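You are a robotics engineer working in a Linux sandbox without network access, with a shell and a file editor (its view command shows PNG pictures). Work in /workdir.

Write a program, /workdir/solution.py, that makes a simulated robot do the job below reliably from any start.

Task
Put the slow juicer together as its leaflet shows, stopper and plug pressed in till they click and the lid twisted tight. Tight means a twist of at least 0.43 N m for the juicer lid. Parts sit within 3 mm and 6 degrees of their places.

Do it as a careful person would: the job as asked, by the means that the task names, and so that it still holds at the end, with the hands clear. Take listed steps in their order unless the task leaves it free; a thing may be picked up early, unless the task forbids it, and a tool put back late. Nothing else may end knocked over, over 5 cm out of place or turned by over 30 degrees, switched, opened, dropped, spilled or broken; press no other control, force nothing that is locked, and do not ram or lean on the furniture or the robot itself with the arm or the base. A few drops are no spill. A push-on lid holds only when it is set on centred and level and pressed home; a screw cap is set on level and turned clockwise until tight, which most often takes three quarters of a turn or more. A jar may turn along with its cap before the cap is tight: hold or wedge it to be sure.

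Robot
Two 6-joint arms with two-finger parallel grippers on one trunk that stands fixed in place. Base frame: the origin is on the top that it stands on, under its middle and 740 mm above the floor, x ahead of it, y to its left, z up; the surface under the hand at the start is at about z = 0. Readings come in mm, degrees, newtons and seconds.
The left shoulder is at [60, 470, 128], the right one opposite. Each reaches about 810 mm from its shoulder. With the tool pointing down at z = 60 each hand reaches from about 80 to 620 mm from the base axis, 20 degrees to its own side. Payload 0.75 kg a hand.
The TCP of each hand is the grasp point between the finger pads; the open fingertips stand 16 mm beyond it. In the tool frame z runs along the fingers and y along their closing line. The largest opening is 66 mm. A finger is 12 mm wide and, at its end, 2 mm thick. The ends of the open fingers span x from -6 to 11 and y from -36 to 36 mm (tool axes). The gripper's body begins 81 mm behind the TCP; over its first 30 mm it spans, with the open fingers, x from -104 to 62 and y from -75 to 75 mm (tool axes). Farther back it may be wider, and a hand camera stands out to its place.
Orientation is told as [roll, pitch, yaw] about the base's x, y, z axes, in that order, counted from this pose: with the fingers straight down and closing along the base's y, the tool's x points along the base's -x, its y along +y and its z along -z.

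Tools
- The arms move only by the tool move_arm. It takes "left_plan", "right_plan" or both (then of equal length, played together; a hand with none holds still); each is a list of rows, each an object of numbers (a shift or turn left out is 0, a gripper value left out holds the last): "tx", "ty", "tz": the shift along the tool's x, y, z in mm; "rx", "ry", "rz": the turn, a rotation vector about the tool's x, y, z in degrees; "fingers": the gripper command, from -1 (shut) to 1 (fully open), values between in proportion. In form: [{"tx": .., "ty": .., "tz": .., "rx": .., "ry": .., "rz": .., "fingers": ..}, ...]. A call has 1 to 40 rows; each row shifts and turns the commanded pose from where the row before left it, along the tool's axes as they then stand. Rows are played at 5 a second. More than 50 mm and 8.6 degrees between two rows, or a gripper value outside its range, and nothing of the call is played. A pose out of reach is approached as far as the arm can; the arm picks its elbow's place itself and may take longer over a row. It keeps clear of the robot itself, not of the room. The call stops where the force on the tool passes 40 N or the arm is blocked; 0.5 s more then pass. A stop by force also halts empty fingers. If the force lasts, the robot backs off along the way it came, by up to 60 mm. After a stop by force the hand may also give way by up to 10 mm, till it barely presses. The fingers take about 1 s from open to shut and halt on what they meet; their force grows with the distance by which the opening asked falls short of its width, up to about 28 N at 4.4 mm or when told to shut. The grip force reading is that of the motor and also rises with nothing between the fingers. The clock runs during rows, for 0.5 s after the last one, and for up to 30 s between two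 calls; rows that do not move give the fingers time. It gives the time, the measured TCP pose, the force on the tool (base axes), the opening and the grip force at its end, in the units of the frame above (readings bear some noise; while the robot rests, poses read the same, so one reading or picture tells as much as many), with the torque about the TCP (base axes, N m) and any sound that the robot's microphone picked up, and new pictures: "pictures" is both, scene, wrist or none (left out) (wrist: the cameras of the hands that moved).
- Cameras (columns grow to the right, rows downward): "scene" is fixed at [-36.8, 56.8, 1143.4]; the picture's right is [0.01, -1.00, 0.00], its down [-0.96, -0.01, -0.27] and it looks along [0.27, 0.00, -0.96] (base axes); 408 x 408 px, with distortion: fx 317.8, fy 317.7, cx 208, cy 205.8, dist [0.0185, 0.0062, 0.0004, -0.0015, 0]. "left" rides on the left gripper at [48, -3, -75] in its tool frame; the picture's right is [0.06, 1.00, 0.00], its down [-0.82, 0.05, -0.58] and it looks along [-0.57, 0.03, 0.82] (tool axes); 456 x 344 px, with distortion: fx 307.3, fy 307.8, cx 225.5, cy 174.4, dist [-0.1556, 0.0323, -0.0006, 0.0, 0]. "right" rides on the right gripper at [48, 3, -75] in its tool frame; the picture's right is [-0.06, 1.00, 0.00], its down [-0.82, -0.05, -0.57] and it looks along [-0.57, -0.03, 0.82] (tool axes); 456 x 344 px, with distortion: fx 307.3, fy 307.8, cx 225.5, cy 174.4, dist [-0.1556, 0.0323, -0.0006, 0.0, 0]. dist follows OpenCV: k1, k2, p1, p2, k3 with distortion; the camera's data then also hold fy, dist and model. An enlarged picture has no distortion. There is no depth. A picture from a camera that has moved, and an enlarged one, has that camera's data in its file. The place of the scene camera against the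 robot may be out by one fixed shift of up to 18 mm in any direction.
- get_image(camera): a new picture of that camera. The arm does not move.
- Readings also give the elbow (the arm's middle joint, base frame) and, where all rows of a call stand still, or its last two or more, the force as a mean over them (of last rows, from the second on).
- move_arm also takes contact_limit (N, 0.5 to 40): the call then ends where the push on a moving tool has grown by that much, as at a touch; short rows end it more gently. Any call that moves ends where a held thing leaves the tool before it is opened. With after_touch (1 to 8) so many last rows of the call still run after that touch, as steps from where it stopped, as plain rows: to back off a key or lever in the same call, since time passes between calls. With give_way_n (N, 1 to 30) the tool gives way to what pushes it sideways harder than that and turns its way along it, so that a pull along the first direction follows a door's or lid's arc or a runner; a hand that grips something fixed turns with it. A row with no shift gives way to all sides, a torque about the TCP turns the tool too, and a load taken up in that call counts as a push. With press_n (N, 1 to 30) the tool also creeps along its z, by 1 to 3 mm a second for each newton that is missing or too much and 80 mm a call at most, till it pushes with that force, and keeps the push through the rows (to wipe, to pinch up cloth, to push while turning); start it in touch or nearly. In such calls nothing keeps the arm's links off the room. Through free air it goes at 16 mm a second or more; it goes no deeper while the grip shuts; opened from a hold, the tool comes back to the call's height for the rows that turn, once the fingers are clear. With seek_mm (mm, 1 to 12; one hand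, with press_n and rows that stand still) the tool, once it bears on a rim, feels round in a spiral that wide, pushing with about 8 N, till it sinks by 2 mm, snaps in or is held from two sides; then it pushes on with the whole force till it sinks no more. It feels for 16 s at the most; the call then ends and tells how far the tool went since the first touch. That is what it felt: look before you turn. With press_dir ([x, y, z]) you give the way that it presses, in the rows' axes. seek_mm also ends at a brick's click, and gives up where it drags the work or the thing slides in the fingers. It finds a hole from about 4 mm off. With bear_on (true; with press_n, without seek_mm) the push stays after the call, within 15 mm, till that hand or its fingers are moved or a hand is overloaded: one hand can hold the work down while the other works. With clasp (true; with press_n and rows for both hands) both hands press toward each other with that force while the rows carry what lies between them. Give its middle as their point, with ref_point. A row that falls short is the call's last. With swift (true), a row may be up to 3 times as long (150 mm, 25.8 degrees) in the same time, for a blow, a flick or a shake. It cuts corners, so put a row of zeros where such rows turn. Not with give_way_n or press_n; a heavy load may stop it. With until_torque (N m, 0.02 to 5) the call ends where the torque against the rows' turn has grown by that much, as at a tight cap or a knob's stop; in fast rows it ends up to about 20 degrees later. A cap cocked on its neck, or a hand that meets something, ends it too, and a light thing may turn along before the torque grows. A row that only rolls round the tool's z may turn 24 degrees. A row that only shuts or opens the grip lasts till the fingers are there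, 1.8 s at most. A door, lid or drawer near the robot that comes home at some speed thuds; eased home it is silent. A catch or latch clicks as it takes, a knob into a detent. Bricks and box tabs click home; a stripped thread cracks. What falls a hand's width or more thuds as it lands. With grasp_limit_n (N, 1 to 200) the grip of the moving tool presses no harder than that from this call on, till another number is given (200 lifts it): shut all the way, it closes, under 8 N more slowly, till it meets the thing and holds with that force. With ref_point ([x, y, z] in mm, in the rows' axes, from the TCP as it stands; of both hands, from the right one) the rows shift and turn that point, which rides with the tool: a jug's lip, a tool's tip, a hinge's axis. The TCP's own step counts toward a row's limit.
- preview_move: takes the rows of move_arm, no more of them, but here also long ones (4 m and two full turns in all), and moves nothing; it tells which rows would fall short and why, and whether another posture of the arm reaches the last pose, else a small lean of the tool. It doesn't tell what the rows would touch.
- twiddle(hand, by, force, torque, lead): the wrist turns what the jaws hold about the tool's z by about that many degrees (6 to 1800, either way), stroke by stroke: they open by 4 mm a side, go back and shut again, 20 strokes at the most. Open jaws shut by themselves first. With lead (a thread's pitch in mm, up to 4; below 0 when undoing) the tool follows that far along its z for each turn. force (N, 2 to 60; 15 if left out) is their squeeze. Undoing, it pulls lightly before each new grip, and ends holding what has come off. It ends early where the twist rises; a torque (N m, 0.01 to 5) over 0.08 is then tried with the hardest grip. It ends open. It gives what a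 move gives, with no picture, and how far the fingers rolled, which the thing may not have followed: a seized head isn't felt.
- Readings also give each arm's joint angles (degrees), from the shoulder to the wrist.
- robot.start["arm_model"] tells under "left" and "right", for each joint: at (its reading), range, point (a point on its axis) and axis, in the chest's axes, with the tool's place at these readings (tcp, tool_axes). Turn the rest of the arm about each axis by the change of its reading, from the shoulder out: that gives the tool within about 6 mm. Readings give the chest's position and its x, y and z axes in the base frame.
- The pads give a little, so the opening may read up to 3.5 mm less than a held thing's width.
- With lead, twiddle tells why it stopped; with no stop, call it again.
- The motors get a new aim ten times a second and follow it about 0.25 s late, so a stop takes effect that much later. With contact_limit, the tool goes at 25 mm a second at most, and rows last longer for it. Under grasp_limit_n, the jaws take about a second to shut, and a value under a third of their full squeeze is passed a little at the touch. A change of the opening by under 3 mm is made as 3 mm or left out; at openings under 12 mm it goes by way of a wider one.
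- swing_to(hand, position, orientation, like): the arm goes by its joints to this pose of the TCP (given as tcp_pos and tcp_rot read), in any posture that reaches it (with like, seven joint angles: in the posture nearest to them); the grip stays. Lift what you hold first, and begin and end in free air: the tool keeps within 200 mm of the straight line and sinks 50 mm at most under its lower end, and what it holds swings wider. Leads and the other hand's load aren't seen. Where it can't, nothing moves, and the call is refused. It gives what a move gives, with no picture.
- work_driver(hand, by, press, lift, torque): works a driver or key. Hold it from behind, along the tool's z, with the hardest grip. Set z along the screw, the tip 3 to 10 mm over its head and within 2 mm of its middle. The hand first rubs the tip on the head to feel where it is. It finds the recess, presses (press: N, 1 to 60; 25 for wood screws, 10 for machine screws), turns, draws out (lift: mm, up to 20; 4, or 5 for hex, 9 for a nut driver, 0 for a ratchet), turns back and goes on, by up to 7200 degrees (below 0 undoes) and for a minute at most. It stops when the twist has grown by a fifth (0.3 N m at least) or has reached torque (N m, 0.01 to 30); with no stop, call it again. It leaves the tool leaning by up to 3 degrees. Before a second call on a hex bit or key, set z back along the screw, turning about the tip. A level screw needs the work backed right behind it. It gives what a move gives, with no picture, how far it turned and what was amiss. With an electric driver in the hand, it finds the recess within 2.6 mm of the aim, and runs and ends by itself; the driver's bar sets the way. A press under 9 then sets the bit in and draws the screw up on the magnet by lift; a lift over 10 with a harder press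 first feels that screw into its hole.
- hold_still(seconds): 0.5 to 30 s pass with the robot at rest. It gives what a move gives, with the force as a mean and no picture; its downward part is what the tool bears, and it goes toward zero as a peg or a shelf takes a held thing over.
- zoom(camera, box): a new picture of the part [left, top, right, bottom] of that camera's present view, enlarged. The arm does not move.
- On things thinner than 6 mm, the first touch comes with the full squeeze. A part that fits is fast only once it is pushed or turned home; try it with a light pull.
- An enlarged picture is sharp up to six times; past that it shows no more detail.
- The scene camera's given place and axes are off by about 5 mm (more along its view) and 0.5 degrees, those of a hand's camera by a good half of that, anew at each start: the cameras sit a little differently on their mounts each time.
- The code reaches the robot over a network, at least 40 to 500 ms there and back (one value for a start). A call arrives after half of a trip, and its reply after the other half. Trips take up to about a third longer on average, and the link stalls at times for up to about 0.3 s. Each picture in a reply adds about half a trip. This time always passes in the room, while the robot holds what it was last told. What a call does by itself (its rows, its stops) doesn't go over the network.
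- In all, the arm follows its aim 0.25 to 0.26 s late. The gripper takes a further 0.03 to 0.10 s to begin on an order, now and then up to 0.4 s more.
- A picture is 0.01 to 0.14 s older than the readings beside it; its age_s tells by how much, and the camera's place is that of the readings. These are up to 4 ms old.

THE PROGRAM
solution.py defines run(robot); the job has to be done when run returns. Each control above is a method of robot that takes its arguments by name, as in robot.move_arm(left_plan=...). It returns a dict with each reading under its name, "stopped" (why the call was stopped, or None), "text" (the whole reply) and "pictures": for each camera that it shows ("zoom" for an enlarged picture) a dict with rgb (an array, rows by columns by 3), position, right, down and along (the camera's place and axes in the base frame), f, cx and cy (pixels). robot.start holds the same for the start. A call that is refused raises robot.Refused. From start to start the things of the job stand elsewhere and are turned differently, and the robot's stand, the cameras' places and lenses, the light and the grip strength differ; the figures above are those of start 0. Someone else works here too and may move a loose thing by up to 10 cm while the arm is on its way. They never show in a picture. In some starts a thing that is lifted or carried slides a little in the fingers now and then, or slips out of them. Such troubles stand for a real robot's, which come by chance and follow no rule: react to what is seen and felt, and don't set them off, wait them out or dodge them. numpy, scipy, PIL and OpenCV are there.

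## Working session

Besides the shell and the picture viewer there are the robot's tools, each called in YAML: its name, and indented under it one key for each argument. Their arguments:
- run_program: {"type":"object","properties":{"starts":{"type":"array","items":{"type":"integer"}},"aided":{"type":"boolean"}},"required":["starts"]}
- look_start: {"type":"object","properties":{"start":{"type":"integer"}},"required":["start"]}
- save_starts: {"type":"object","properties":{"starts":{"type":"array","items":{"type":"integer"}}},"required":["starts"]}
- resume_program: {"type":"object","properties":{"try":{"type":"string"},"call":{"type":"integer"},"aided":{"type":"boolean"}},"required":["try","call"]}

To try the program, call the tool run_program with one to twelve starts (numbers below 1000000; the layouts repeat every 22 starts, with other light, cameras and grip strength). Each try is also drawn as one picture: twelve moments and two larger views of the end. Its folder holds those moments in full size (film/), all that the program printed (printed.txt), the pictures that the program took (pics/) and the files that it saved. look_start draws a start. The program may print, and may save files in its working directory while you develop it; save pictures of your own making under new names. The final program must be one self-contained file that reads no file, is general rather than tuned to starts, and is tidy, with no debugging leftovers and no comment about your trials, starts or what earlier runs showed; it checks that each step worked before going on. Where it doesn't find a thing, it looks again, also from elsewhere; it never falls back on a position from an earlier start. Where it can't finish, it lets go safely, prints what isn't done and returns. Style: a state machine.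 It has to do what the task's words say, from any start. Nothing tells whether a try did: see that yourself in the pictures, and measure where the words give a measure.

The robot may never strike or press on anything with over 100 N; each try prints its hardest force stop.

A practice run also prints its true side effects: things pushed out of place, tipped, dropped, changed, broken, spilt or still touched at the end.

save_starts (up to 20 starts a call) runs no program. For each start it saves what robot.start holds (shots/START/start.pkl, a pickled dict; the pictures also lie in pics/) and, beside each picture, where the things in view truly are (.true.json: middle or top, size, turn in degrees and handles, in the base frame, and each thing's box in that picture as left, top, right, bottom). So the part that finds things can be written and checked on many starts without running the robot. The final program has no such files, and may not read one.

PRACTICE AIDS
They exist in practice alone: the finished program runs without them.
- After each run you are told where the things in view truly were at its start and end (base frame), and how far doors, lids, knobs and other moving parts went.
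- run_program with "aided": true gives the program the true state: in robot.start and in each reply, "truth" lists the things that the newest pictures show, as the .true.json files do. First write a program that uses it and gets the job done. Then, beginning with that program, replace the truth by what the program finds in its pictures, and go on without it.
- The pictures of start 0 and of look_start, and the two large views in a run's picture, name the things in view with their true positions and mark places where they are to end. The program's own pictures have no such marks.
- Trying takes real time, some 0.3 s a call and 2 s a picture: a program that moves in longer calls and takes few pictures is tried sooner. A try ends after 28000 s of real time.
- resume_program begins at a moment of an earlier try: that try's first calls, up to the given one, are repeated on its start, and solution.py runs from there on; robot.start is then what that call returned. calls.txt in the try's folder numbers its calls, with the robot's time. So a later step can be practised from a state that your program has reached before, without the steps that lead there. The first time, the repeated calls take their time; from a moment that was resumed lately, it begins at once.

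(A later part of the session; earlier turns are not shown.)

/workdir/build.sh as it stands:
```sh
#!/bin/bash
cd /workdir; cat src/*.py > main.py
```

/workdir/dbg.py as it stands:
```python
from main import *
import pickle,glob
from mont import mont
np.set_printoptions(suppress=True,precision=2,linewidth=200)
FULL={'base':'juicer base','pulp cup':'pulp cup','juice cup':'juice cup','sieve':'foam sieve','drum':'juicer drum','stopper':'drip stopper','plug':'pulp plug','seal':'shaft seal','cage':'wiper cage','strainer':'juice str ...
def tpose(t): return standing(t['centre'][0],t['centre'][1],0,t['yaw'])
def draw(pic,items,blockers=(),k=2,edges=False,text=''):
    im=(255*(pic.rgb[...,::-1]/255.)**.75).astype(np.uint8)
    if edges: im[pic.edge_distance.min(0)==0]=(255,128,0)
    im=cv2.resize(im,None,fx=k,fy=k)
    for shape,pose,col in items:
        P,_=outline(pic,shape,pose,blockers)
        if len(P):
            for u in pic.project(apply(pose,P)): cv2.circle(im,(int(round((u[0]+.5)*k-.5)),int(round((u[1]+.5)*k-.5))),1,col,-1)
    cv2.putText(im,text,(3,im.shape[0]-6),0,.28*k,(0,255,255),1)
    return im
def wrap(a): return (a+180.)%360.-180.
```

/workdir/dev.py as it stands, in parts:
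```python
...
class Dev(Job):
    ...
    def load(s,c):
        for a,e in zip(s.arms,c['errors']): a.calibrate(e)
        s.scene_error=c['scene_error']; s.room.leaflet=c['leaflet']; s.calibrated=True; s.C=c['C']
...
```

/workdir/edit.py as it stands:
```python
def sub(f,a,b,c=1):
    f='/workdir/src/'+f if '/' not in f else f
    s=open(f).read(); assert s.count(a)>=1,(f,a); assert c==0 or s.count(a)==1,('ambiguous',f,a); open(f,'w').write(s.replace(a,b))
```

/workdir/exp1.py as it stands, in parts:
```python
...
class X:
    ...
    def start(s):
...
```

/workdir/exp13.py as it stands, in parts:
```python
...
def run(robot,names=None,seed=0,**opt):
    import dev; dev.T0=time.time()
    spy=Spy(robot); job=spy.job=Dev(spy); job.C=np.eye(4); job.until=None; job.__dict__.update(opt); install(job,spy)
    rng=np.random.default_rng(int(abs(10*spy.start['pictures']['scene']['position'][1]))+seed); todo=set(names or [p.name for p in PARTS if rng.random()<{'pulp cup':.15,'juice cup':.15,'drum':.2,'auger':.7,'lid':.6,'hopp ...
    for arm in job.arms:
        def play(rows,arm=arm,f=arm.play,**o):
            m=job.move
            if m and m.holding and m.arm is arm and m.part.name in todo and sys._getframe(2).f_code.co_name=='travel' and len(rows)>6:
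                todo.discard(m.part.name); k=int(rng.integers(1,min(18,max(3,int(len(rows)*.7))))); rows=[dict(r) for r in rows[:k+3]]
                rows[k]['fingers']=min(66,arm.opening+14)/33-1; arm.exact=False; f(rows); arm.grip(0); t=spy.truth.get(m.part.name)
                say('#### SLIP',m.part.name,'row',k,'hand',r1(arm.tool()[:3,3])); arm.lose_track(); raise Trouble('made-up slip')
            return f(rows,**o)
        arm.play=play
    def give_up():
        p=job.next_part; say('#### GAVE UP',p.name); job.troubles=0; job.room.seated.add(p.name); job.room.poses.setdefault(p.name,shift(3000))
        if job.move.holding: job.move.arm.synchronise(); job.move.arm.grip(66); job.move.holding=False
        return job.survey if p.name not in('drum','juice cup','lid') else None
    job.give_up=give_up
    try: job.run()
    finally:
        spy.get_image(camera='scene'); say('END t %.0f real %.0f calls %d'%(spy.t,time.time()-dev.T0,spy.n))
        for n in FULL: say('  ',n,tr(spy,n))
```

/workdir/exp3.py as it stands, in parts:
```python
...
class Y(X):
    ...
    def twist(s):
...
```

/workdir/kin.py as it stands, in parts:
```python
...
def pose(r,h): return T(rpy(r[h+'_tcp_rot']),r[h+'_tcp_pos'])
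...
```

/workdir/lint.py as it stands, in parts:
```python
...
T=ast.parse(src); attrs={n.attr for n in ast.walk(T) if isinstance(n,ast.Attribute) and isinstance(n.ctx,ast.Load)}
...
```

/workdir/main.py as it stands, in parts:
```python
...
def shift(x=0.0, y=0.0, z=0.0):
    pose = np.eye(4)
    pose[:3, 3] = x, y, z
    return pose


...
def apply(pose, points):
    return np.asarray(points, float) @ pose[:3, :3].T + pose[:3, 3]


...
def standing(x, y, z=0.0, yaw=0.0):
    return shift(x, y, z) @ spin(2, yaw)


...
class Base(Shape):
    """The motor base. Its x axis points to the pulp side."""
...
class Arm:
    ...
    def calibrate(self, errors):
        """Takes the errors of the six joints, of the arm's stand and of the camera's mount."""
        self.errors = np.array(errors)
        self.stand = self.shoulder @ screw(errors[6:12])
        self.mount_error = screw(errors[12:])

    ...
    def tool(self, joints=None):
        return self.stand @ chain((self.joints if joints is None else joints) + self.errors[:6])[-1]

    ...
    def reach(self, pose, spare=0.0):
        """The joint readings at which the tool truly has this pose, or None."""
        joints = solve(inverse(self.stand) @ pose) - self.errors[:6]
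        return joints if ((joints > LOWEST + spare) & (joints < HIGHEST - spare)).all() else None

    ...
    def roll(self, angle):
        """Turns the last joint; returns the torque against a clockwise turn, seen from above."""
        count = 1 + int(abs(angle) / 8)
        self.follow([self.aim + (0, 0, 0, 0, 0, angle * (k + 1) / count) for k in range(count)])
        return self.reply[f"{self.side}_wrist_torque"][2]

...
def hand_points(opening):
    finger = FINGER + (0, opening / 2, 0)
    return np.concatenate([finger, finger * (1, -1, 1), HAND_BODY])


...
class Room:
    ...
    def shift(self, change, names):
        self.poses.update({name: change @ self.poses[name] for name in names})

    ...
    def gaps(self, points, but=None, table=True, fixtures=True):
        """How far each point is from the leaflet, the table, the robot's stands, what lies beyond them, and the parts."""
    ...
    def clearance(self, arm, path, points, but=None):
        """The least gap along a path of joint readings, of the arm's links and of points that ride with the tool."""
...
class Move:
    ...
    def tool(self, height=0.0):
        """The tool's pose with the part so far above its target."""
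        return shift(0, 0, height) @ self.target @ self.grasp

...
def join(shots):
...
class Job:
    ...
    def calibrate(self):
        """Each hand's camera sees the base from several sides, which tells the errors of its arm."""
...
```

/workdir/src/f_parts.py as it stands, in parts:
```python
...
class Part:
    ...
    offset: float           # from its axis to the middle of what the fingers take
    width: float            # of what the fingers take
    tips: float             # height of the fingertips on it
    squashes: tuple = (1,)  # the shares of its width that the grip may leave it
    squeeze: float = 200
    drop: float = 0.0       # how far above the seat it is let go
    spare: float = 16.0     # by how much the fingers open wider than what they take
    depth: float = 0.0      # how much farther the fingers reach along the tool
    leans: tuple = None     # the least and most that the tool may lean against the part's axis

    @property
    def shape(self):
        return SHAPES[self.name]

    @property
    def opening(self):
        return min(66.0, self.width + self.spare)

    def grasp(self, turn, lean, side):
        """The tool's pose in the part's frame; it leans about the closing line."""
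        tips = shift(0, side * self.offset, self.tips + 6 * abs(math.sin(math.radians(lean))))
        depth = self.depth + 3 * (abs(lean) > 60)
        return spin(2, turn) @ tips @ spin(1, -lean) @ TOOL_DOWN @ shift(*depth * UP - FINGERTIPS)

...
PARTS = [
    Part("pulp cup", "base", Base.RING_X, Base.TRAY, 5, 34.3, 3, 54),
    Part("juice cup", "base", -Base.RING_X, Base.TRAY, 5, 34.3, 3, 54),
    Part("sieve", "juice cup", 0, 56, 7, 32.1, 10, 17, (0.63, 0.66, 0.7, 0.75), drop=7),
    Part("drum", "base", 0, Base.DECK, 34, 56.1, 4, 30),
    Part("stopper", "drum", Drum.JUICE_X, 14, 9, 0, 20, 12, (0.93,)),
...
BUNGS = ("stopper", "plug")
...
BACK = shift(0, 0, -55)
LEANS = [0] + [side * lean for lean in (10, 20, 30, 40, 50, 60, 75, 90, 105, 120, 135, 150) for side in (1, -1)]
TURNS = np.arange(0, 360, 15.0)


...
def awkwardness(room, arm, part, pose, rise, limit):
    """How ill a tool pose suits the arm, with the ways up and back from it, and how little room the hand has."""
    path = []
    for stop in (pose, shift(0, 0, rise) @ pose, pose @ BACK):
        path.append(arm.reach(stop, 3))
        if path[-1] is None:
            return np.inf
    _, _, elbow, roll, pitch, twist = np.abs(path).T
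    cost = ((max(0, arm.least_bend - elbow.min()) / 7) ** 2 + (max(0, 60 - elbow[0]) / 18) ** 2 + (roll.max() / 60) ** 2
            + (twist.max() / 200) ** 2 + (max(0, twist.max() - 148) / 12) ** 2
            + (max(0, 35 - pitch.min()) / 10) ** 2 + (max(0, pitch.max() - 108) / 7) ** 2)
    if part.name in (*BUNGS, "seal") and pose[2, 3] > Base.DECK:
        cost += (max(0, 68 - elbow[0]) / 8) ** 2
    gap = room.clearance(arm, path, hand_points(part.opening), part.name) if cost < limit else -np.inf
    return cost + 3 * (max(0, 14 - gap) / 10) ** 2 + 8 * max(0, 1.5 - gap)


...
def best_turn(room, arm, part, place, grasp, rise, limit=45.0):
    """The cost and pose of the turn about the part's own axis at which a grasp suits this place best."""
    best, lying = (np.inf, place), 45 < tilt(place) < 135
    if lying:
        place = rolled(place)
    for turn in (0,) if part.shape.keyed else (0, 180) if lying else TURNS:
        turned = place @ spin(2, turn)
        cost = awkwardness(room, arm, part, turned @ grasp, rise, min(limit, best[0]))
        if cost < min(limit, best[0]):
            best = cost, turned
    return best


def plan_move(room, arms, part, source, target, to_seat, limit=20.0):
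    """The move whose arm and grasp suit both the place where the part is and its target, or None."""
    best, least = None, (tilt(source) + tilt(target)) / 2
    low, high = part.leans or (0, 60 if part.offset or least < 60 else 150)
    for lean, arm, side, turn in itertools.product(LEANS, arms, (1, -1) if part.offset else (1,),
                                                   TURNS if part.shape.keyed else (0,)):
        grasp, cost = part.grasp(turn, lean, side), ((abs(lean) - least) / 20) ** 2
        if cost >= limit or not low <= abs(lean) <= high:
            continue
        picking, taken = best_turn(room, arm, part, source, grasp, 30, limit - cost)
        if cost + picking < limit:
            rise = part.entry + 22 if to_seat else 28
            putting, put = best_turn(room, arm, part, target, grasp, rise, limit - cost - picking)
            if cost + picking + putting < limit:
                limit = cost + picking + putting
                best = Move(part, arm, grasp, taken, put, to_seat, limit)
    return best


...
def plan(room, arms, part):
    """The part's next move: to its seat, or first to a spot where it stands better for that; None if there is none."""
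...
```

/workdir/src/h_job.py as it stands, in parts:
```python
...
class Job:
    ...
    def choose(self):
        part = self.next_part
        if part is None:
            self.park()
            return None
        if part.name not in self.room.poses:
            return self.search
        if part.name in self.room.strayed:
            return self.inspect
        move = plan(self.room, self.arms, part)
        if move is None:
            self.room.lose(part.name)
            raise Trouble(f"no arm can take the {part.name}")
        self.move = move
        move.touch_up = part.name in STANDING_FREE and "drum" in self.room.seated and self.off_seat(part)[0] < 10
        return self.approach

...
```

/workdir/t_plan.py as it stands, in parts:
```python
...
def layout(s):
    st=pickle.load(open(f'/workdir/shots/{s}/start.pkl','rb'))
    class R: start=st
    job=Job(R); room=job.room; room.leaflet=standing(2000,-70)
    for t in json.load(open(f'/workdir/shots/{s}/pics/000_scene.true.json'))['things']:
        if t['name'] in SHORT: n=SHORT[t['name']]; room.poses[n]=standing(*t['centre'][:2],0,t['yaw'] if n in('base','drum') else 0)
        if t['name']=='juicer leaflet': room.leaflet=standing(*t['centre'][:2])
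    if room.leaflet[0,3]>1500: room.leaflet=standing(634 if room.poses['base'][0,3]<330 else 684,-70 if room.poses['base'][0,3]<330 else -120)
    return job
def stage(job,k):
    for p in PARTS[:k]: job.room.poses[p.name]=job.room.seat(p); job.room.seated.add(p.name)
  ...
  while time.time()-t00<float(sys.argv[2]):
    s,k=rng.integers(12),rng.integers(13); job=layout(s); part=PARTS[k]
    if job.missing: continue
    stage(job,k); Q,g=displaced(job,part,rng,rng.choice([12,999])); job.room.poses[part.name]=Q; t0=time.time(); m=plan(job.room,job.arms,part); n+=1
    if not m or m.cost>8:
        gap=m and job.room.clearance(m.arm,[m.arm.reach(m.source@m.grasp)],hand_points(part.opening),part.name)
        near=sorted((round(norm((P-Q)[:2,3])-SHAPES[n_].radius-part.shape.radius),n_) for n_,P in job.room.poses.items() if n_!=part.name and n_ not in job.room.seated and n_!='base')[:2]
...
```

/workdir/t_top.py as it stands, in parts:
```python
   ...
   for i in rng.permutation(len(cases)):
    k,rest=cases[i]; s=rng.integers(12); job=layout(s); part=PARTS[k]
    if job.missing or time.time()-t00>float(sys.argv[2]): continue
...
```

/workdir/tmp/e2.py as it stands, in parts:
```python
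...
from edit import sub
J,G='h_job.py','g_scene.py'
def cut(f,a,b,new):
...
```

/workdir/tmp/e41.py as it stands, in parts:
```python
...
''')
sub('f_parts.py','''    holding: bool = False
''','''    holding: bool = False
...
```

```bash
cd /workdir && cat > tmp/e1.py <<'EOF'
import sys; sys.path.insert(0,'/workdir')
from edit import sub
sub('f_parts.py','''    cost = ((max(0, arm.least_bend - elbow.min()) / 7) ** 2 + (max(0, 60 - elbow[0]) / 18) ** 2 + (roll.max() / 60) ** 2
            + (twist.max() / 200) ** 2 + (max(0, twist.max() - 148) / 12) ** 2
''','''    on_juicer = pose[2, 3] > Base.DECK
    cost = ((max(0, arm.least_bend - elbow.min()) / (7 if on_juicer else 15)) ** 2 + (max(0, 60 - elbow[0]) / 18) ** 2
            + (roll.max() / 60) ** 2 + (twist.max() / 200) ** 2 + (max(0, twist.max() - 148) / 12) ** 2
''')
sub('f_parts.py','''    if part.name in (*BUNGS, "seal") and pose[2, 3] > Base.DECK:''','''    if part.name in (*BUNGS, "seal") and on_juicer:''')
EOF
python tmp/e1.py && ./build.sh && python lint.py | tail -1; python tmp/t_17.py 2 13 17 18; cat > tmp/t_s.py <<'EOF'
import sys; sys.path.insert(0,'/workdir')
from t_plan import *
job=layout(2); stage(job,6); room=job.room; part=PARTS[6]
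for lx in(684,677):
  room.leaflet=standing(lx,-65)
  for arm in job.arms:
    for lean in(10,20,30,40,50,-10,-20,-30,-40,-50):
        g=part.grasp(0,lean,1); c,P=best_turn(room,arm,part,room.poses['seal'],g,30,99)
        if c<99: T=P@g; js=[arm.reach(p) for p in(T,shift(0,0,30)@T,T@BACK)]; print(lx,arm.side,lean,'%.1f'%c,js[0].round(),'%.0f'%min(j[2] for j in js),'gap %.1f'%room.clearance(arm,js,hand_points(40),'seal'))
EOF
python tmp/t_s.py
```

```text
long []
2 [370. -70.] [ 684. -120.] seal NONE
13 [ 336. -128.] [ 684. -120.] drum l30 c5  elbow 76/50/35 | lid l50 c7  elbow 100/61/55
17 [ 356. -147.] [ 684. -120.] drum l40 c5  elbow 87/53/41 | lid l50 c7  elbow 99/50/42 | pusher r10 c1  elbow 114/70/39
18 [365. -78.] [ 684. -120.] stopper l40 c7  elbow 48/85/81 | cage r0 c4  elbow 105/60/42
684 right 10 64.9 [43. 60. 32.  0. 78. -2.] 25 gap -4.8
684 right 20 36.9 [ 38.  56.  42.  17.  70. -56.] 39 gap -2.0
684 right 30 36.1 [ 35.  50.  55.  28.  59. -67.] 53 gap -2.0
684 right 40 36.4 [ 32.  48.  64.  43.  53. -80.] 63 gap -2.0
684 right -20 36.9 [ 37.  55.  44.  17.  69. 123.] 41 gap -2.0
684 right -30 58.7 [ 35.  50.  57.  29.  59. 113.] 54 gap -4.5
684 left 40 65.4 [-42.  55.  50. -30.  44.  49.] 48 gap -5.2
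684 left 50 48.9 [-37.  59.  47. -51.  51.  78.] 45 gap -3.3
684 left -40 67.6 [ -42.   55.   52.  -31.   43. -130.] 50 gap -5.4
677 right 10 64.9 [43. 60. 32.  0. 78. -2.] 25 gap -4.8
677 right 20 36.9 [ 38.  56.  42.  17.  70. -56.] 39 gap -2.0
677 right 30 36.1 [ 35.  50.  55.  28.  59. -67.] 53 gap -2.0
677 right 40 51.3 [ 32.  48.  64.  43.  53. -80.] 63 gap -3.7
677 right -20 36.9 [ 37.  55.  44.  17.  69. 123.] 41 gap -2.0
677 right -30 58.7 [ 35.  50.  57.  29.  59. 113.] 54 gap -4.5
677 left 40 65.4 [-42.  55.  50. -30.  44.  49.] 48 gap -5.2
677 left 50 69.2 [-41.  52.  62. -52.  33.  71.] 61 gap -5.6
677 left -40 67.6 [ -42.   55.   52.  -31.   43. -130.] 50 gap -5.4
```

```bash
cd /workdir && grep -l "== seal left lean 40" runs/0[34]*/log.txt; f=$(ls runs/049_start68/d*seal_look.jpg | head -1); echo $f; cat > tmp/t_s2.py <<'EOF'
import sys; sys.path.insert(0,'/workdir')
from t_plan import *
d=pickle.load(open(sys.argv[1],'rb')); job=layout(2); room=job.room; part=PARTS[6]; off=dict(room.poses); stage(job,6); off=dict(room.poses)
for tag,poses in(('true',off),('real',d['poses'])):
  room.poses=dict(poses); room.seated=set(d['seated']); room.leaflet=standing(677,-61); print(tag,{n:p[:3,3].round() for n,p in poses.items() if n in('base','seal','lid','hopper')})
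  if tag=='real':
    st=pickle.load(open('shots/68/start.pkl','rb')); c=pickle.load(open('/workdir/tmp/cal3_%s.pkl'%'_'.join('%.0f'%v for v in st['pictures']['scene']['position']),'rb'))
    for a,e in zip(job.arms,c['errors']): a.calibrate(e)
  for arm in job.arms:
    for lean in(20,30,40,50):
        g=part.grasp(0,lean,1); c,P=best_turn(room,arm,part,room.poses['seal'],g,30,99)
        if c<99:
            T=P@g; js=[arm.reach(p) for p in(T,shift(0,0,30)@T,T@BACK)]; pts=np.concatenate([apply(arm.tool(j),hand_points(40)) for j in js]); G=room.gaps(pts,'seal'); i=G.argmin()
            print(arm.side,lean,'%.1f'%c,js[0].round(),'gap %.1f'%room.clearance(arm,js,hand_points(40),'seal'),'%.1f'%G[i],pts[i].round(),hand_points(40)[i%len(hand_points(40))].round(),i//len(hand_points(40)))
EOF
python tmp/t_s2.py $(echo $f | sed 's/d\([0-9]*\)_.*/p\1.pkl/')
```

```text
runs/030_start2/log.txt
runs/040_start2/log.txt
runs/042_start2/log.txt
runs/043_start46/log.txt
runs/048_start112/log.txt
runs/049_start68/log.txt
runs/049_start68/d150_seal_look.jpg
true {'base': array([370., -70.,   0.]), 'seal': array([518., -45.,   0.]), 'hopper': array([ 525., -200.,    0.]), 'lid': array([346., 214.,   0.])}
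right 20 36.9 [ 38.  56.  42.  17.  70. -56.] gap -2.0 -2.0 [435. -59.  86.] [-12.  83. -66.] 0
right 30 36.1 [ 35.  50.  55.  28.  59. -67.] gap -2.0 -2.0 [435. -53.  95.] [-36.  83. -66.] 0
right 40 51.3 [ 32.  48.  64.  43.  53. -80.] gap -3.7 -3.7 [ 601. -123.   47.] [ 36. -83. -66.] 0
left 40 65.4 [-42.  55.  50. -30.  44.  49.] gap -5.2 -5.2 [427. -26.  77.] [-12. -83. -66.] 0
left 50 69.2 [-41.  52.  62. -52.  33.  71.] gap -5.6 -5.6 [428. -30.  88.] [-36. -83. -66.] 0
real {'base': array([374., -71.,  -0.]), 'hopper': array([ 528., -201.,   -0.]), 'seal': array([521., -46.,  -0.]), 'lid': array([351., 213.,  -0.])}
right 20 50.3 [ 37.  56.  41.  18.  73. -57.] gap -3.5 -3.5 [438. -61.  86.] [-12.  83. -66.] 0
right 30 49.7 [ 34.  51.  54.  30.  62. -67.] gap -3.5 -3.5 [438. -54.  95.] [-36.  83. -66.] 0
right 40 75.2 [ 31.  48.  63.  44.  55. -81.] gap -6.3 -6.3 [ 604. -124.   47.] [ 36. -83. -66.] 0
left 30 85.6 [-43.  61.  34. -20.  58.  33.] gap -7.2 -7.2 [433. -41.  83.] [-12. -83. -66.] 0
left 40 73.3 [-39.  61.  39. -39.  56.  61.] gap -5.9 -5.9 [604.  32.  47.] [ 36.  83. -66.] 0
left 50 85.1 [-40.  50.  65. -57.  30.  70.] gap -7.3 -7.3 [431. -31.  88.] [-36. -83. -66.] 0
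```

```bash
cd /workdir && grep -h -A4 "== seal" runs/048_start112/log.txt runs/049_start68/log.txt | cut -c1-170; python - <<'EOF'
import pickle,glob
for r in('049_start68','048_start112','043_start46'):
    f=sorted(glob.glob(f'/workdir/runs/{r}/f*.pkl'))[0]; d=pickle.load(open(f,'rb')); print(r,d['leaflet'][:2,3],d['poses']['base'][:2,3])
EOF
grep -ho '"name": "juicer leaflet".\{0,120\}' shots/*/pics/*.true.json | head -3; python - <<'EOF'
import json,glob
L={}
for f in glob.glob('/workdir/shots/*/pics/*.true.json'):
    s=int(f.split('/')[3])%22
    for t in json.load(open(f))['things']:
        if t['name']=='juicer leaflet': L[s]=(t['centre'][:2],t['yaw'])
print(sorted(L.items()))
EOF
```

```text
== seal left lean 40 cost 13.9   call 265 t 473 real 636
  look seal  sup 0.85 seen 0.64 col 0.61 [2.6 -0.7 3.5] at [517.7 -44.6] z3.5 tilt 0.3 T[518.0 -45.0] z0 tilt 0 yaw -54
  look seal  sup 0.85 seen 0.62 col 0.61 [0.4 0.2 -2.7] at [518.0 -44.4] z0.9 tilt 0.1 T[518.0 -45.0] z0 tilt 0 yaw -54
   [274] come_down [0.1 -0.0 -1.9] P -5/-10.1 -4/3.0 -3/-1.9
  hold sup 0.89 seen 0.46 k 0.81 n 1 [1.9 0.1 2.0 -0.0 -1.0 0.8] open 18.7 tilt 0.6 at [516.6 -42.6] z25.6 T[516.0 -43.0] z25 tilt 0 yaw -54
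--
== seal left lean 40 cost 13.8   call 945 t 2453 real 4084
  look seal  sup 0.88 seen 0.63 col 0.64 [0.7 0.8 0.2] at [517.2 -44.2] z0.2 tilt 0.1 T[518.0 -45.0] z0 tilt 0 yaw -54
  look seal  sup 0.85 seen 0.62 col 0.63 [0.3 -0.8 0.4] at [517.5 -45.0] z0.6 tilt 0.2 T[518.0 -45.0] z0 tilt 0 yaw -54
   [955] come_down [-0.3 -0.5 -1.1] P -6/-3.3 -6/5.3 -5/-1.1
 TROUBLE grasp the left arm falls short
049_start68 [677.2636988  -61.35421915] [365.2636988  -61.35421915]
048_start112 [681.80237939 -66.40488529] [371.80237939 -66.40488529]
"name": "juicer leaflet", "centre": [688.0, -57.0, 133.0], "size": [420.0, 193.0, 265.0], "yaw": -90.0, "tilt": 0, "foot_top_z": [0.0, 265.0], "
"name": "juicer leaflet", "centre": [688.0, -57.0, 133.0], "size": [420.0, 193.0, 265.0], "yaw": -90.0, "tilt": 0, "foot_top_z": [0.0, 265.0], "
"name": "juicer leaflet", "centre": [688.0, -57.0, 133.0], "size": [420.0, 193.0, 265.0], "yaw": -90.0, "tilt": 0, "foot_top_z": [0.0, 265.0], "
[(2, ([684.0, -70.0], -90.0)), (4, ([634.0, -70.0], -90.0)), (7, ([688.0, -57.0], -90.0)), (9, ([684.0, -70.0], -90.0))]Traceback (most recent call last):
  File "<stdin>", line 3, in <module>
IndexError: list index out of range
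```

```bash
cd /workdir && cat > tmp/e1.py <<'EOF'
import sys; sys.path.insert(0,'/workdir')
from edit import sub
sub('f_parts.py','''    leans: tuple = None     # the least and most that the tool may lean against the part's axis
''','''    leans: tuple = None     # the least and most that the tool may lean against the part's axis
    cramped: bool = False   # it stands so badly that grasps are tried in finer steps, and less room has to do
''')
sub('f_parts.py','''    def grasp(self, turn, lean, side):''','''    @property
    def turns(self):
        return np.arange(0, 360, 5.0 if self.cramped else 15.0)

    def grasp(self, turn, lean, side):''')
sub('f_parts.py','''TURNS = np.arange(0, 360, 15.0)
''','')
sub('f_parts.py','''(0, 180) if lying else TURNS:''','''(0, 180) if lying else part.turns:''')
sub('f_parts.py','''                                                   TURNS if part.shape.keyed else (0,)):''','''                                                   part.turns if part.shape.keyed else (0,)):''')
sub('f_parts.py','''+ 8 * max(0, 1.5 - gap)''','''+ (2 if part.cramped else 8) * max(0, 1.5 - gap)''')
sub('h_job.py','''        move = plan(self.room, self.arms, part)
        if move is None:
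''','''        move = plan(self.room, self.arms, part)
        if move is None or move.cost > 11:
            move = plan(self.room, self.arms, replace(part, cramped=True)) or move
        if move is None:
''')
sub('./tmp/t_17.py','''            m=plan(job.room,job.arms,part)
''','''            m=plan(job.room,job.arms,part)
            if not m or m.cost>11: t0=time.time(); m=plan(job.room,job.arms,replace(part,cramped=True)); out.append('CRAMPED %.0fs gap %.1f'%(time.time()-t0,m and job.room.clearance(m.arm,[m.arm.reach(m.source@m.grasp)],hand_points(part.opening),part.name) or -99))
''')
sub('./t_top.py','''        m=plan(job.room,job.arms,part)
''','''        m=plan(job.room,job.arms,part)
        if not m or m.cost>11: out+=' C' if m else ' CC'; m=plan(job.room,job.arms,replace(part,cramped=True)) or m
''')
sub('./t_top.py','s=rng.integers(12)','s=rng.integers(19)')
sub('./t_plan.py','''m=plan(job.room,job.arms,part); n+=1''','''m=plan(job.room,job.arms,part); n+=1
    if not m or m.cost>11: print('C' if m else 'CC',end=' '); m=plan(job.room,job.arms,replace(part,cramped=True)) or m''')
sub('./t_plan.py','rng.integers(12),','rng.integers(19),')
EOF
python tmp/e1.py && ./build.sh && python lint.py | tail -1; python tmp/t_17.py 2; (python t_plan.py 5 150 > tmp/o1.txt &  python t_top.py 5 150 auger lid hopper cage strainer pusher > tmp/o2.txt; wait); grep -c . tmp/o1.txt tmp/o2.txt; grep "^C\|total" tmp/o1.txt | cut -c1-150; grep " C" tmp/o2.txt
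```

```text
long []
2 [370. -70.] [ 684. -120.] CRAMPED 22s gap 3.6 | seal l50 c14  elbow 53/81/78
tmp/o1.txt:4
tmp/o2.txt:48
C 10 plug [226. -48.] g8 [(70, 'pusher'), (136, 'seal')] right lean 20 cost 9.1 seat True gap 0.5 19s
CC 18 seal [ 269. -136.] g10 [(52, 'pusher'), (221, 'hopper')] right lean 10 cost 15.4 seat True gap -2.1 66s
CC 2 seal [458.  -0.] g4 [(151, 'hopper'), (166, 'lid')] None 55s
total 131
cage 096 14 [ 530. -373.] g25  CC NONE 67s
```

```bash
cd /workdir && sed -i "s/{'pulp cup':.15,'juice cup':.15,'drum':.2,'auger':.7,'lid':.6,'hopper':.6,'cage':.5,'pusher':.5}.get(p.name,.3)/{'pulp cup':.1,'juice cup':.1,'drum':.2,'auger':.5,'lid':1,'hopper':.4,'cage':.3,'pusher':.3}.get(p.name,.25)/" exp13.py && grep -c "'lid':1" exp13.py && printf "import sys; sys.path.insert(0,'/workdir')\nfrom exp13 import run\n" > solution.py && cat tmp/b13.py
```

```text
1
import sys,re
for d in sys.argv[1:]:
    print('##',d); out=''; end=False
    for l in open(d+'/log.txt'):
        l=l.strip().replace('.0 ',' ').replace('.0]',']')
        if end: out+=' |'+re.sub(r' tilt 0| yaw \S+','',l); continue
        if l.startswith('END'): end=True; out+='\n'+l; continue
        m=re.match(r'#### SLIP (.*) row \d+ hand \[.* (\d+)[.\d]*\]',l)
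        if m: out+='\n%s h%s:'%(m[1],m[2]); continue
        if l.startswith('####'): out+=' '+l[5:]; continue
        m=re.match(r'inspect (.*?) (\d) ([\d.]+) (?:\(\'\[(.*?)\] z\S+ (\d+)\)|False) T\[(.*?)\] z(\S+) tilt (\d+)',l)
        if m:
            e=round(sum((float(a)-float(b))**2 for a,b in zip((m[4] or '0 0').split(),m[6].split()))**.5)
            out+=' i%s(%s %s z%s t%s/%s%s)'%(m[2],m[3],m[6],m[7],m[8],m[5],' e%d'%e if e>3 else ''); continue
        m=re.match(r'== (.*?) (right|left) lean (\d+) cost ([\d.]+) RELAY',l)
        if m: out+=' R%s%s'%(m[2][0],m[3]); continue
        if l.startswith('TROUBLE') and 'made-up' not in l: out+=' !'+re.sub(r'; the commanded.*|TROUBLE |the |stopped in row.*hand\)|\(the readings.*','',l)[:60]; continue
        if l.startswith('> search'): out+=' S'
        if l.startswith('PRINT'): out+=' '+l[6:70]
    print(out)
```

run_program:
  starts: [34,35,36,38,39,40,46]
  aided: true

```text
start 34: the program ran to its end; ended at 1372 s after 738 calls; force stops 0; side effects: none; picture: runs/052_start34/film.png
truly, at the start (base frame, mm): juicer base middle [320.0, -70.0, 69.0], turned -90.0 degrees; juice cup middle [233.0, -386.0, 35.0], turned 55.0 degrees; pulp cup middle [322.0, -517.0, 35.0], turned 81.0 degrees; foam sieve middle [45.0, -112.0, 12.0], turned 102.0 degrees; juicer drum middle [473.0, 205.0, 25.0], turned -90.0 degrees; shaft seal middle [444.0, -184.0, 5.0], turned 56.0 degrees; wiper cage middle [368.0, -343.0, 28.0], turned -97.0 degrees; juice strainer middle [490.0, -484.0, 33.0], turned 24.0 degrees; juicer auger middle [521.0, -374.0, 35.0], turned -159.0 degrees; feed hopper middle [470.0, -51.0, 18.0], turned 88.0 degrees; food pusher middle [156.0, -89.0, 40.0], turned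 -126.0 degrees; drip stopper middle [205.0, 49.0, 11.0], turned 150.0 degrees; pulp plug middle [433.0, -239.0, 11.0], turned 171.0 degrees; juicer lid middle [249.0, 260.0, 46.0], turned 108.0 degrees; puzzle slider middle [325.0, 480.0, 14.0], turned -90.0 degrees; puzzle wheel middle [445.0, 535.0, 11.0], turned -90.0 degrees
truly, at the end (base frame, mm): juicer base middle [320.0, -70.0, 69.0], turned -90.0 degrees; juice cup middle [319.0, 62.0, 47.0], turned 129.0 degrees; pulp cup middle [321.0, -202.0, 47.0], turned 144.0 degrees; foam sieve middle [319.0, 61.0, 80.0], turned 76.0 degrees; juicer drum middle [319.0, -70.0, 130.0], turned -91.0 degrees; feed hopper middle [319.0, -70.0, 243.0], turned 113.0 degrees; food pusher middle [319.0, -71.0, 234.0], turned -140.0 degrees; drip stopper middle [321.0, 8.0, 130.0], turned 105.0 degrees; pulp plug middle [318.0, -149.0, 130.0], turned -128.0 degrees; juicer lid middle [319.0, -70.0, 191.0], turned -152.0 degrees; puzzle board middle [310.0, 810.0, 33.0], turned -90.0 degrees; feeder leaflet middle [429.0, -950.0, 133.0], turned -90.0 degrees; feeder cover middle [150.0, -715.0, 15.0], turned -90.0 degrees; nectar basin middle [150.0, -950.0, 34.0], turned -90.0 degrees; locking bone middle [235.0, 565.0, 11.0], turned -90.0 degrees; wheel knob middle [465.0, 660.0, 11.0], turned -90.0 degrees
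carry: made-up slip
carry: made-up slip
approach: the hopper is not where it was

start 35: the program ran to its end; ended at 1715 s after 886 calls; force stops 0; side effects: none; picture: runs/052_start35/film.png
truly, at the start (base frame, mm): juicer base middle [336.0, -128.0, 69.0], turned -88.0 degrees; juice cup middle [598.0, -482.0, 35.0], turned 141.0 degrees; pulp cup middle [279.0, -393.0, 35.0], turned 25.0 degrees; foam sieve middle [107.0, -249.0, 12.0], turned -128.0 degrees; juicer drum middle [560.0, 248.0, 25.0], turned 7.0 degrees; shaft seal middle [526.0, -128.0, 5.0], turned -98.0 degrees; wiper cage middle [436.0, -390.0, 28.0], turned -89.0 degrees; juice strainer middle [562.0, -372.0, 33.0], turned -91.0 degrees; juicer auger middle [489.0, -501.0, 35.0], turned 134.0 degrees; feed hopper middle [492.0, -47.0, 18.0], turned 87.0 degrees; food pusher middle [359.0, 101.0, 40.0], turned 81.0 degrees; drip stopper middle [206.0, 7.0, 11.0], turned -29.0 degrees; pulp plug middle [162.0, -49.0, 11.0], turned 4.0 degrees; juicer lid middle [328.0, 279.0, 46.0], turned -129.0 degrees; puzzle slider middle [375.0, 430.0, 14.0], turned -90.0 degrees; puzzle slider middle [375.0, 515.0, 14.0], turned -90.0 degrees
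truly, at the end (base frame, mm): juicer base middle [336.0, -128.0, 69.0], turned -88.0 degrees; juice cup middle [331.0, 2.0, 47.0], turned -136.0 degrees; pulp cup middle [341.0, -261.0, 47.0], turned 43.0 degrees; foam sieve middle [332.0, 4.0, 80.0], turned -110.0 degrees; juicer drum middle [336.0, -128.0, 130.0], turned -89.0 degrees; feed hopper middle [336.0, -129.0, 243.0], turned 89.0 degrees; food pusher middle [336.0, -130.0, 234.0], turned 82.0 degrees; drip stopper middle [335.0, -50.0, 130.0], turned 17.0 degrees; juicer lid middle [336.0, -128.0, 191.0], turned 76.0 degrees; feeder cover middle [200.0, -765.0, 15.0], turned -90.0 degrees; nectar basin middle [200.0, -1000.0, 34.0], turned -90.0 degrees; feeder leaflet middle [478.0, -1000.0, 133.0], turned -90.0 degrees; puzzle slider middle [375.0, 515.0, 14.0], turned -90.0 degrees
carry: made-up slip
grasp: the strainer is not where it was
carry: made-up slip
inspect: the strainer is not where it seemed to be
carry: made-up slip

start 36: the program ran to its end; ended at 1921 s after 1029 calls; force stops 0; side effects: none; picture: runs/052_start36/film.png
truly, at the start (base frame, mm): juicer base middle [362.0, -109.0, 69.0], turned -97.0 degrees; juice cup middle [306.0, -394.0, 35.0], turned 152.0 degrees; pulp cup middle [359.0, -547.0, 35.0], turned 76.0 degrees; foam sieve middle [188.0, -52.0, 12.0], turned 26.0 degrees; juicer drum middle [536.0, 281.0, 25.0], turned -94.0 degrees; shaft seal middle [109.0, -216.0, 5.0], turned 86.0 degrees; wiper cage middle [445.0, -386.0, 28.0], turned -177.0 degrees; juice strainer middle [615.0, -488.0, 33.0], turned 86.0 degrees; juicer auger middle [519.0, -539.0, 35.0], turned 171.0 degrees; feed hopper middle [525.0, -250.0, 18.0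], turned -90.0 degrees; food pusher middle [172.0, 87.0, 40.0], turned -130.0 degrees; drip stopper middle [237.0, -184.0, 11.0], turned -169.0 degrees; pulp plug middle [184.0, -143.0, 11.0], turned -140.0 degrees; juicer lid middle [290.0, 252.0, 46.0], turned -168.0 degrees; puzzle slider middle [375.0, 430.0, 14.0], turned -90.0 degrees; puzzle slider middle [375.0, 515.0, 14.0], turned -90.0 degrees
truly, at the end (base frame, mm): juicer base middle [362.0, -109.0, 69.0], turned -97.0 degrees; juice cup middle [378.0, 22.0, 47.0], turned -137.0 degrees; pulp cup middle [347.0, -239.0, 47.0], turned -111.0 degrees; foam sieve middle [379.0, 21.0, 80.0], turned -7.0 degrees; juicer drum middle [362.0, -109.0, 130.0], turned -98.0 degrees; feed hopper middle [362.0, -109.0, 243.0], turned -51.0 degrees; food pusher middle [362.0, -110.0, 234.0], turned -92.0 degrees; drip stopper middle [373.0, -32.0, 130.0], turned -72.0 degrees; pulp plug middle [351.0, -187.0, 130.0], turned -147.0 degrees; juicer lid middle [362.0, -109.0, 191.0], turned -122.0 degrees; feeder cover middle [200.0, -765.0, 15.0], turned -90.0 degrees; puzzle board middle [360.0, 760.0, 33.0], turned -90.0 degrees; nectar basin middle [200.0, -1000.0, 34.0], turned -90.0 degrees; feeder leaflet middle [479.0, -1000.0, 133.0], turned -90.0 degrees; hiding cup middle [515.0, 790.0, 21.0], turned -90.0 degrees; hiding cup middle [515.0, 870.0, 21.0], turned -90.0 degrees
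carry: made-up slip
carry: made-up slip
approach: the strainer is not where it was
carry: made-up slip
carry: made-up slip
carry: made-up slip

start 38: the program ran to its end; ended at 1860 s after 821 calls; force stops 0; side effects: none; picture: runs/052_start38/film.png
truly, at the start (base frame, mm): juicer base middle [303.0, -57.0, 69.0], turned -94.0 degrees; juice cup middle [257.0, -313.0, 35.0], turned -141.0 degrees; pulp cup middle [213.0, -456.0, 35.0], turned 145.0 degrees; foam sieve middle [45.0, -108.0, 12.0], turned -175.0 degrees; juicer drum middle [475.0, 190.0, 25.0], turned -90.0 degrees; shaft seal middle [172.0, -301.0, 5.0], turned 3.0 degrees; wiper cage middle [393.0, -332.0, 28.0], turned -99.0 degrees; juice strainer middle [527.0, -398.0, 33.0], turned -4.0 degrees; juicer auger middle [362.0, -474.0, 35.0], turned -131.0 degrees; feed hopper middle [461.0, -209.0, 18.0], turned -89.0 degrees; food pusher middle [150.0, -67.0, 40.0], turned -143.0 degrees; drip stopper middle [148.0, -143.0, 11.0], turned 27.0 degrees; pulp plug middle [477.0, -73.0, 11.0], turned 105.0 degrees; juicer lid middle [263.0, 256.0, 46.0], turned 134.0 degrees; juicer leaflet middle [634.0, -70.0, 133.0], turned -90.0 degrees
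truly, at the end (base frame, mm): juicer base middle [303.0, -57.0, 69.0], turned -94.0 degrees; juice cup middle [314.0, 74.0, 47.0], turned -88.0 degrees; pulp cup middle [294.0, -189.0, 47.0], turned -175.0 degrees; foam sieve middle [314.0, 74.0, 80.0], turned 55.0 degrees; juicer drum middle [303.0, -58.0, 130.0], turned -95.0 degrees; feed hopper middle [303.0, -58.0, 243.0], turned -25.0 degrees; food pusher middle [302.0, -58.0, 234.0], turned -148.0 degrees; drip stopper middle [310.0, 19.0, 130.0], turned 33.0 degrees; pulp plug middle [295.0, -137.0, 130.0], turned 161.0 degrees; juicer lid middle [303.0, -58.0, 191.0], turned -77.0 degrees; puzzle board middle [310.0, 810.0, 33.0], turned -90.0 degrees; feeder leaflet middle [429.0, -950.0, 133.0], turned -90.0 degrees; feeder cover middle [150.0, -715.0, 15.0], turned -90.0 degrees; nectar basin middle [150.0, -950.0, 34.0], turned -90.0 degrees; locking bone middle [235.0, 565.0, 11.0], turned -90.0 degrees; wheel knob middle [465.0, 660.0, 11.0], turned -90.0 degrees
carry: made-up slip
carry: made-up slip
carry: made-up slip
carry: made-up slip
carry: made-up slip

start 39: the program ran to its end; ended at 1828 s after 652 calls; force stops 0; side effects: none; picture: runs/052_start39/film.png
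truly, at the start (base frame, mm): juicer base middle [356.0, -147.0, 69.0], turned -90.0 degrees; juice cup middle [247.0, -438.0, 35.0], turned -58.0 degrees; pulp cup middle [349.0, -564.0, 35.0], turned 67.0 degrees; foam sieve middle [195.0, -285.0, 12.0], turned 75.0 degrees; juicer drum middle [515.0, 86.0, 25.0], turned -92.0 degrees; shaft seal middle [529.0, -215.0, 5.0], turned 41.0 degrees; wiper cage middle [408.0, -431.0, 28.0], turned -165.0 degrees; juice strainer middle [588.0, -446.0, 33.0], turned -90.0 degrees; juicer auger middle [581.0, -547.0, 35.0], turned -112.0 degrees; feed hopper middle [525.0, -300.0, 18.0], turned -90.0 degrees; food pusher middle [149.0, -96.0, 40.0], turned -167.0 degrees; drip stopper middle [227.0, -206.0, 11.0], turned 68.0 degrees; pulp plug middle [212.0, 78.0, 11.0], turned -31.0 degrees; juicer lid middle [310.0, 219.0, 46.0], turned -103.0 degrees; puzzle slider middle [375.0, 465.0, 14.0], turned -90.0 degrees; puzzle slider middle [375.0, 380.0, 14.0], turned -90.0 degrees
truly, at the end (base frame, mm): juicer base middle [356.0, -147.0, 69.0], turned -90.0 degrees; juice cup middle [212.0, -397.0, 34.0], turned -69.0 degrees; pulp cup middle [357.0, -279.0, 47.0], turned 107.0 degrees; foam sieve middle [195.0, -285.0, 12.0], turned 75.0 degrees; juicer drum middle [515.0, 86.0, 25.0], turned -92.0 degrees; shaft seal middle [529.0, -215.0, 5.0], turned 41.0 degrees; wiper cage middle [418.0, -429.0, 28.0], turned -165.0 degrees; juice strainer middle [588.0, -446.0, 33.0], turned -90.0 degrees; juicer auger middle [581.0, -547.0, 35.0], turned -112.0 degrees; feed hopper middle [525.0, -300.0, 18.0], turned -90.0 degrees; food pusher middle [149.0, -96.0, 40.0], turned -167.0 degrees; drip stopper middle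 [227.0, -206.0, 11.0], turned 68.0 degrees; pulp plug middle [212.0, 78.0, 11.0], turned -31.0 degrees; juicer lid middle [310.0, 219.0, 46.0], turned -103.0 degrees; puzzle board middle [360.0, 710.0, 33.0], turned -90.0 degrees; feeder cover middle [200.0, -815.0, 15.0], turned -90.0 degrees
carry: made-up slip
choose: no arm can take the pulp cup
carry: made-up slip
choose: no arm can take the juice cup
choose: no arm can take the juice cup
choose: no arm can take the juice cup
choose: no arm can take the juice cup
choose: no arm can take the juice cup
choose: no arm can take the juice cup
choose: no arm can take the juice cup
choose: no arm can take the juice cup
choose: no arm can take the juice cup
choose: no arm can take the juice cup
choose: no arm can take the juice cup
Not done: the sieve is not in its place.
Not done: the drum is not in its place.
Not done: the stopper is not in its place.
Not done: the plug is not in its place.
Not done: the seal is not in its place.
Not done: the cage is not in its place.
Not done: the strainer is not in its place.
Not done: the auger is not in its place.
Not done: the lid is not in its place.
Not done: the hopper is not in its place.
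Not done: the pusher is not in its place.

start 40: the program ran to its end; ended at 2073 s after 923 calls; force stops 9, the hardest at 45 N; side effects: none; picture: runs/052_start40/film.png
truly, at the start (base frame, mm): juicer base middle [365.0, -78.0, 69.0], turned -92.0 degrees; juice cup middle [321.0, -394.0, 35.0], turned -95.0 degrees; pulp cup middle [360.0, -507.0, 35.0], turned -171.0 degrees; foam sieve middle [151.0, -323.0, 12.0], turned 40.0 degrees; juicer drum middle [525.0, 140.0, 25.0], turned -90.0 degrees; shaft seal middle [207.0, -210.0, 5.0], turned 44.0 degrees; wiper cage middle [446.0, -385.0, 28.0], turned -83.0 degrees; juice strainer middle [623.0, -419.0, 33.0], turned -125.0 degrees; juicer auger middle [491.0, -555.0, 35.0], turned 91.0 degrees; feed hopper middle [525.0, -250.0, 18.0], turned -90.0 degrees; food pusher middle [183.0, -145.0, 40.0], turned -46.0 degrees; drip stopper middle [503.0, -35.0, 11.0], turned -72.0 degrees; pulp plug middle [105.0, -63.0, 11.0], turned 23.0 degrees; juicer lid middle [357.0, 246.0, 46.0], turned 23.0 degrees; puzzle slider middle [375.0, 430.0, 14.0], turned -90.0 degrees; puzzle slider middle [375.0, 515.0, 14.0], turned -90.0 degrees
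truly, at the end (base frame, mm): juicer base middle [366.0, -79.0, 69.0], turned -92.0 degrees; juice cup middle [371.0, 54.0, 47.0], turned -2.0 degrees; pulp cup middle [361.0, -211.0, 47.0], turned -130.0 degrees; foam sieve middle [371.0, 53.0, 80.0], turned 135.0 degrees; juicer drum middle [365.0, -79.0, 130.0], turned -93.0 degrees; feed hopper middle [365.0, -78.0, 243.0], turned -77.0 degrees; food pusher middle [365.0, -79.0, 234.0], turned -17.0 degrees; drip stopper middle [422.0, 6.0, 22.0], turned 6.0 degrees; pulp plug middle [361.0, -158.0, 130.0], turned 108.0 degrees; juicer lid middle [365.0, -79.0, 191.0], turned 22.0 degrees; feeder cover middle [200.0, -765.0, 15.0], turned -90.0 degrees; puzzle board middle [360.0, 760.0, 33.0], turned -90.0 degrees; nectar basin middle [200.0, -1000.0, 34.0], turned -90.0 degrees; feeder leaflet middle [478.0, -1000.0, 133.0], turned -90.0 degrees; locking bone middle [285.0, 515.0, 11.0], turned -90.0 degrees
carry: made-up slip
inspect: the stopper is not where it seemed to be
inspect: the stopper is not where it seemed to be
grasp: the left arm stopped in row 5 (left hand): the force on the tool passed its limit at 45 N (the readings are from after the stop); the commanded pose is now the measured one
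grasp: the left arm stopped in row 5 (left hand): the force on the tool passed its limit at 42 N (the readings are from after the stop); the commanded pose is now the measured one
grasp: the left arm stopped in row 5 (left hand): the force on the tool passed its limit at 40 N (the readings are from after the stop); the commanded pose is now the measured one
grasp: the left arm stopped in row 5 (left hand): the force on the tool passed its limit at 41 N (the readings are from after the stop); the commanded pose is now the measured one
grasp: the left arm stopped in row 5 (left hand): the force on the tool passed its limit at 40 N (the readings are from after the stop); the commanded pose is now the measured one
grasp: the left arm stopped in row 4 (left hand): the force on the tool passed its limit at 40 N (the readings are from after the stop); the commanded pose is now the measured one
grasp: the left arm stopped in row 4 (left hand): the force on the tool passed its limit at 40 N (the readings are from after the stop); the commanded pose is now the measured one
grasp: the left arm stopped in row 4 (left hand): the force on the tool passed its limit at 40 N (the readings are from after the stop); the commanded pose is now the measured one
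grasp: the left arm stopped in row 3 (left hand): the force on the tool passed its limit at 40 N (the readings are from after the stop); the commanded pose is now the measured one
carry: made-up slip

start 46: the program ran to its end; ended at 1837 s after 977 calls; force stops 0; side effects: none; picture: runs/052_start46/film.png
truly, at the start (base frame, mm): juicer base middle [370.0, -70.0, 69.0], turned -90.0 degrees; juice cup middle [185.0, -383.0, 35.0], turned 1.0 degrees; pulp cup middle [291.0, -330.0, 35.0], turned 14.0 degrees; foam sieve middle [221.0, -174.0, 12.0], turned -157.0 degrees; juicer drum middle [525.0, 190.0, 25.0], turned -90.0 degrees; shaft seal middle [518.0, -45.0, 5.0], turned -54.0 degrees; wiper cage middle [457.0, -325.0, 28.0], turned -94.0 degrees; juice strainer middle [636.0, -415.0, 33.0], turned 118.0 degrees; juicer auger middle [493.0, -447.0, 35.0], turned -176.0 degrees; feed hopper middle [525.0, -200.0, 18.0], turned -90.0 degrees; food pusher middle [104.0, 69.0, 40.0], turned -53.0 degrees; drip stopper middle [498.0, -106.0, 11.0], turned 148.0 degrees; pulp plug middle [237.0, -11.0, 11.0], turned -87.0 degrees; juicer lid middle [346.0, 214.0, 46.0], turned 169.0 degrees; feeder cover middle [200.0, -715.0, 15.0], turned -90.0 degrees; juicer leaflet middle [684.0, -70.0, 133.0], turned -90.0 degrees
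truly, at the end (base frame, mm): juicer base middle [370.0, -70.0, 69.0], turned -90.0 degrees; juice cup middle [368.0, 61.0, 47.0], turned 91.0 degrees; pulp cup middle [370.0, -202.0, 47.0], turned 15.0 degrees; foam sieve middle [369.0, 61.0, 80.0], turned -138.0 degrees; juicer drum middle [370.0, -70.0, 130.0], turned -91.0 degrees; feed hopper middle [370.0, -70.0, 243.0], turned -123.0 degrees; food pusher middle [370.0, -71.0, 234.0], turned 5.0 degrees; drip stopper middle [372.0, 8.0, 130.0], turned 144.0 degrees; pulp plug middle [368.0, -149.0, 130.0], turned -119.0 degrees; juicer lid middle [370.0, -70.0, 191.0], turned 143.0 degrees; feeder cover middle [200.0, -715.0, 15.0], turned -90.0 degrees; nectar basin middle [200.0, -950.0, 34.0], turned -90.0 degrees; feeder leaflet middle [479.0, -950.0, 133.0], turned -90.0 degrees
carry: made-up slip
carry: made-up slip
carry: made-up slip
carry: made-up slip
approach: the hopper is not where it was
carry: made-up slip
carry: made-up slip
grasp: the right arm falls short
```

```bash
cd /workdir; python tmp/b13.py runs/052_start* | grep -v "^END" | cut -c1-420
```

```text
## runs/052_start34

lid h257: i3(0.67 313 174 z0 t0/0)
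hopper h260: i3(0.93 492 -194 z0 t171/180 e9) Rr120 Rr40 !approach hopper is not where it was i3(1.01 361 -387 z0 t0/0)
## runs/052_start35

sieve h148: i3(1.06 158 -107 z0 t0/0) !grasp strainer is not where it was i3(0.75 528 -310 z0 t0/0)
strainer h334: S i3(0.31 556 -247 z-22 t77/80 e219) !inspect strainer is not where it seemed to be S i3(0.68 556 -247 z-22 t77/77) Rr50
lid h197: i3(0.71 357 273 z0 t0/0)
## runs/052_start36

pulp cup h225: i3(0.56 329 -345 z-12 t87/87) Rr50 i3(0.69 285 -401 z0 t0/0)
plug h142: i3(0.71 164 -153 z-2 t90/90) Rr50 !approach strainer is not where it was i3(0.59 689 -499 z0 t0/0)
strainer h326: i3(0.59 706 -398 z0 t0/0)
lid h201: i3(0.63 264 268 z0 t0/0)
pusher h194: i3(0.46 114 96 z-13 t84/83) Rl90 Rl40
## runs/052_start38

sieve h186: i3(0.83 132 3 z0 t0/0)
drum h211: i3(0.59 424 65 z-2 t6/6)
seal h209: S i3(0.70 245 -179 z11 t13/15)
lid h206: i3(0.58 260 239 z0 t0/0)
hopper h361: i3(0.87 486 -85 z0 t0/0)
## runs/052_start39

pulp cup h200: i3(0.72 329 -443 z-19 t87/87) !choose no arm can take pulp cup i3(0.70 329 -443 z-19 t87/87) Rr60 Rl50
juice cup h237: i2(0.64 212 -397 z-8 t87/88) !choose no arm can take juice cup i3(0.74 212 -397 z-8 t87/87) !choose no arm can take juice cup i3(0.68 212 -397 z-8 t87/87) !choose no arm can take juice cup i2(0.62 212 -397 z-8 t87/88) !choose no arm can take juice cup i3(0.75 212 -397 z-8 t87/87) !choose no arm can take juice cup i3(0.69 212 -397 z-8 t87/87) !choose no arm can take juice cup i2(0.63 212 -397 z-8 t87/8
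## runs/052_start40

stopper h165: S i3(0.27 422 6 z11 t90/4) !inspect stopper is not where it seemed to be S i1(0.31 422 6 z11 t90/97) !inspect stopper is not where it seemed to be S i3(0.42 422 6 z11 t90/89) Rl40 !grasp left arm : force on tool passed its limit at 45 N  Rl40 !grasp left arm : force on tool passed its limit at 42 N  Rl40 !grasp left arm : force on tool passed its limit at 40 N  Rl40 !grasp left arm : force on tool passe
lid h228: i3(0.62 406 234 z0 t0/0)
## runs/052_start46

stopper h210: i2(0.47 534 -70 z-3 t90/90) Rr76 Rr90 Rr40
cage h136: i3(0.74 446 -315 z0 t0/0)
auger h244: i3(0.71 497 -248 z0 t0/2)
lid h201: i3(0.61 317 232 z0 t0/0) !approach hopper is not where it was i2(1.01 549 -147 z0 t0/0)
hopper h151: i3(1.01 538 -168 z0 t0/0)
pusher h231: i3(0.44 88 134 z0 t180/178) Rl120 Rl40 !grasp right arm falls short
```

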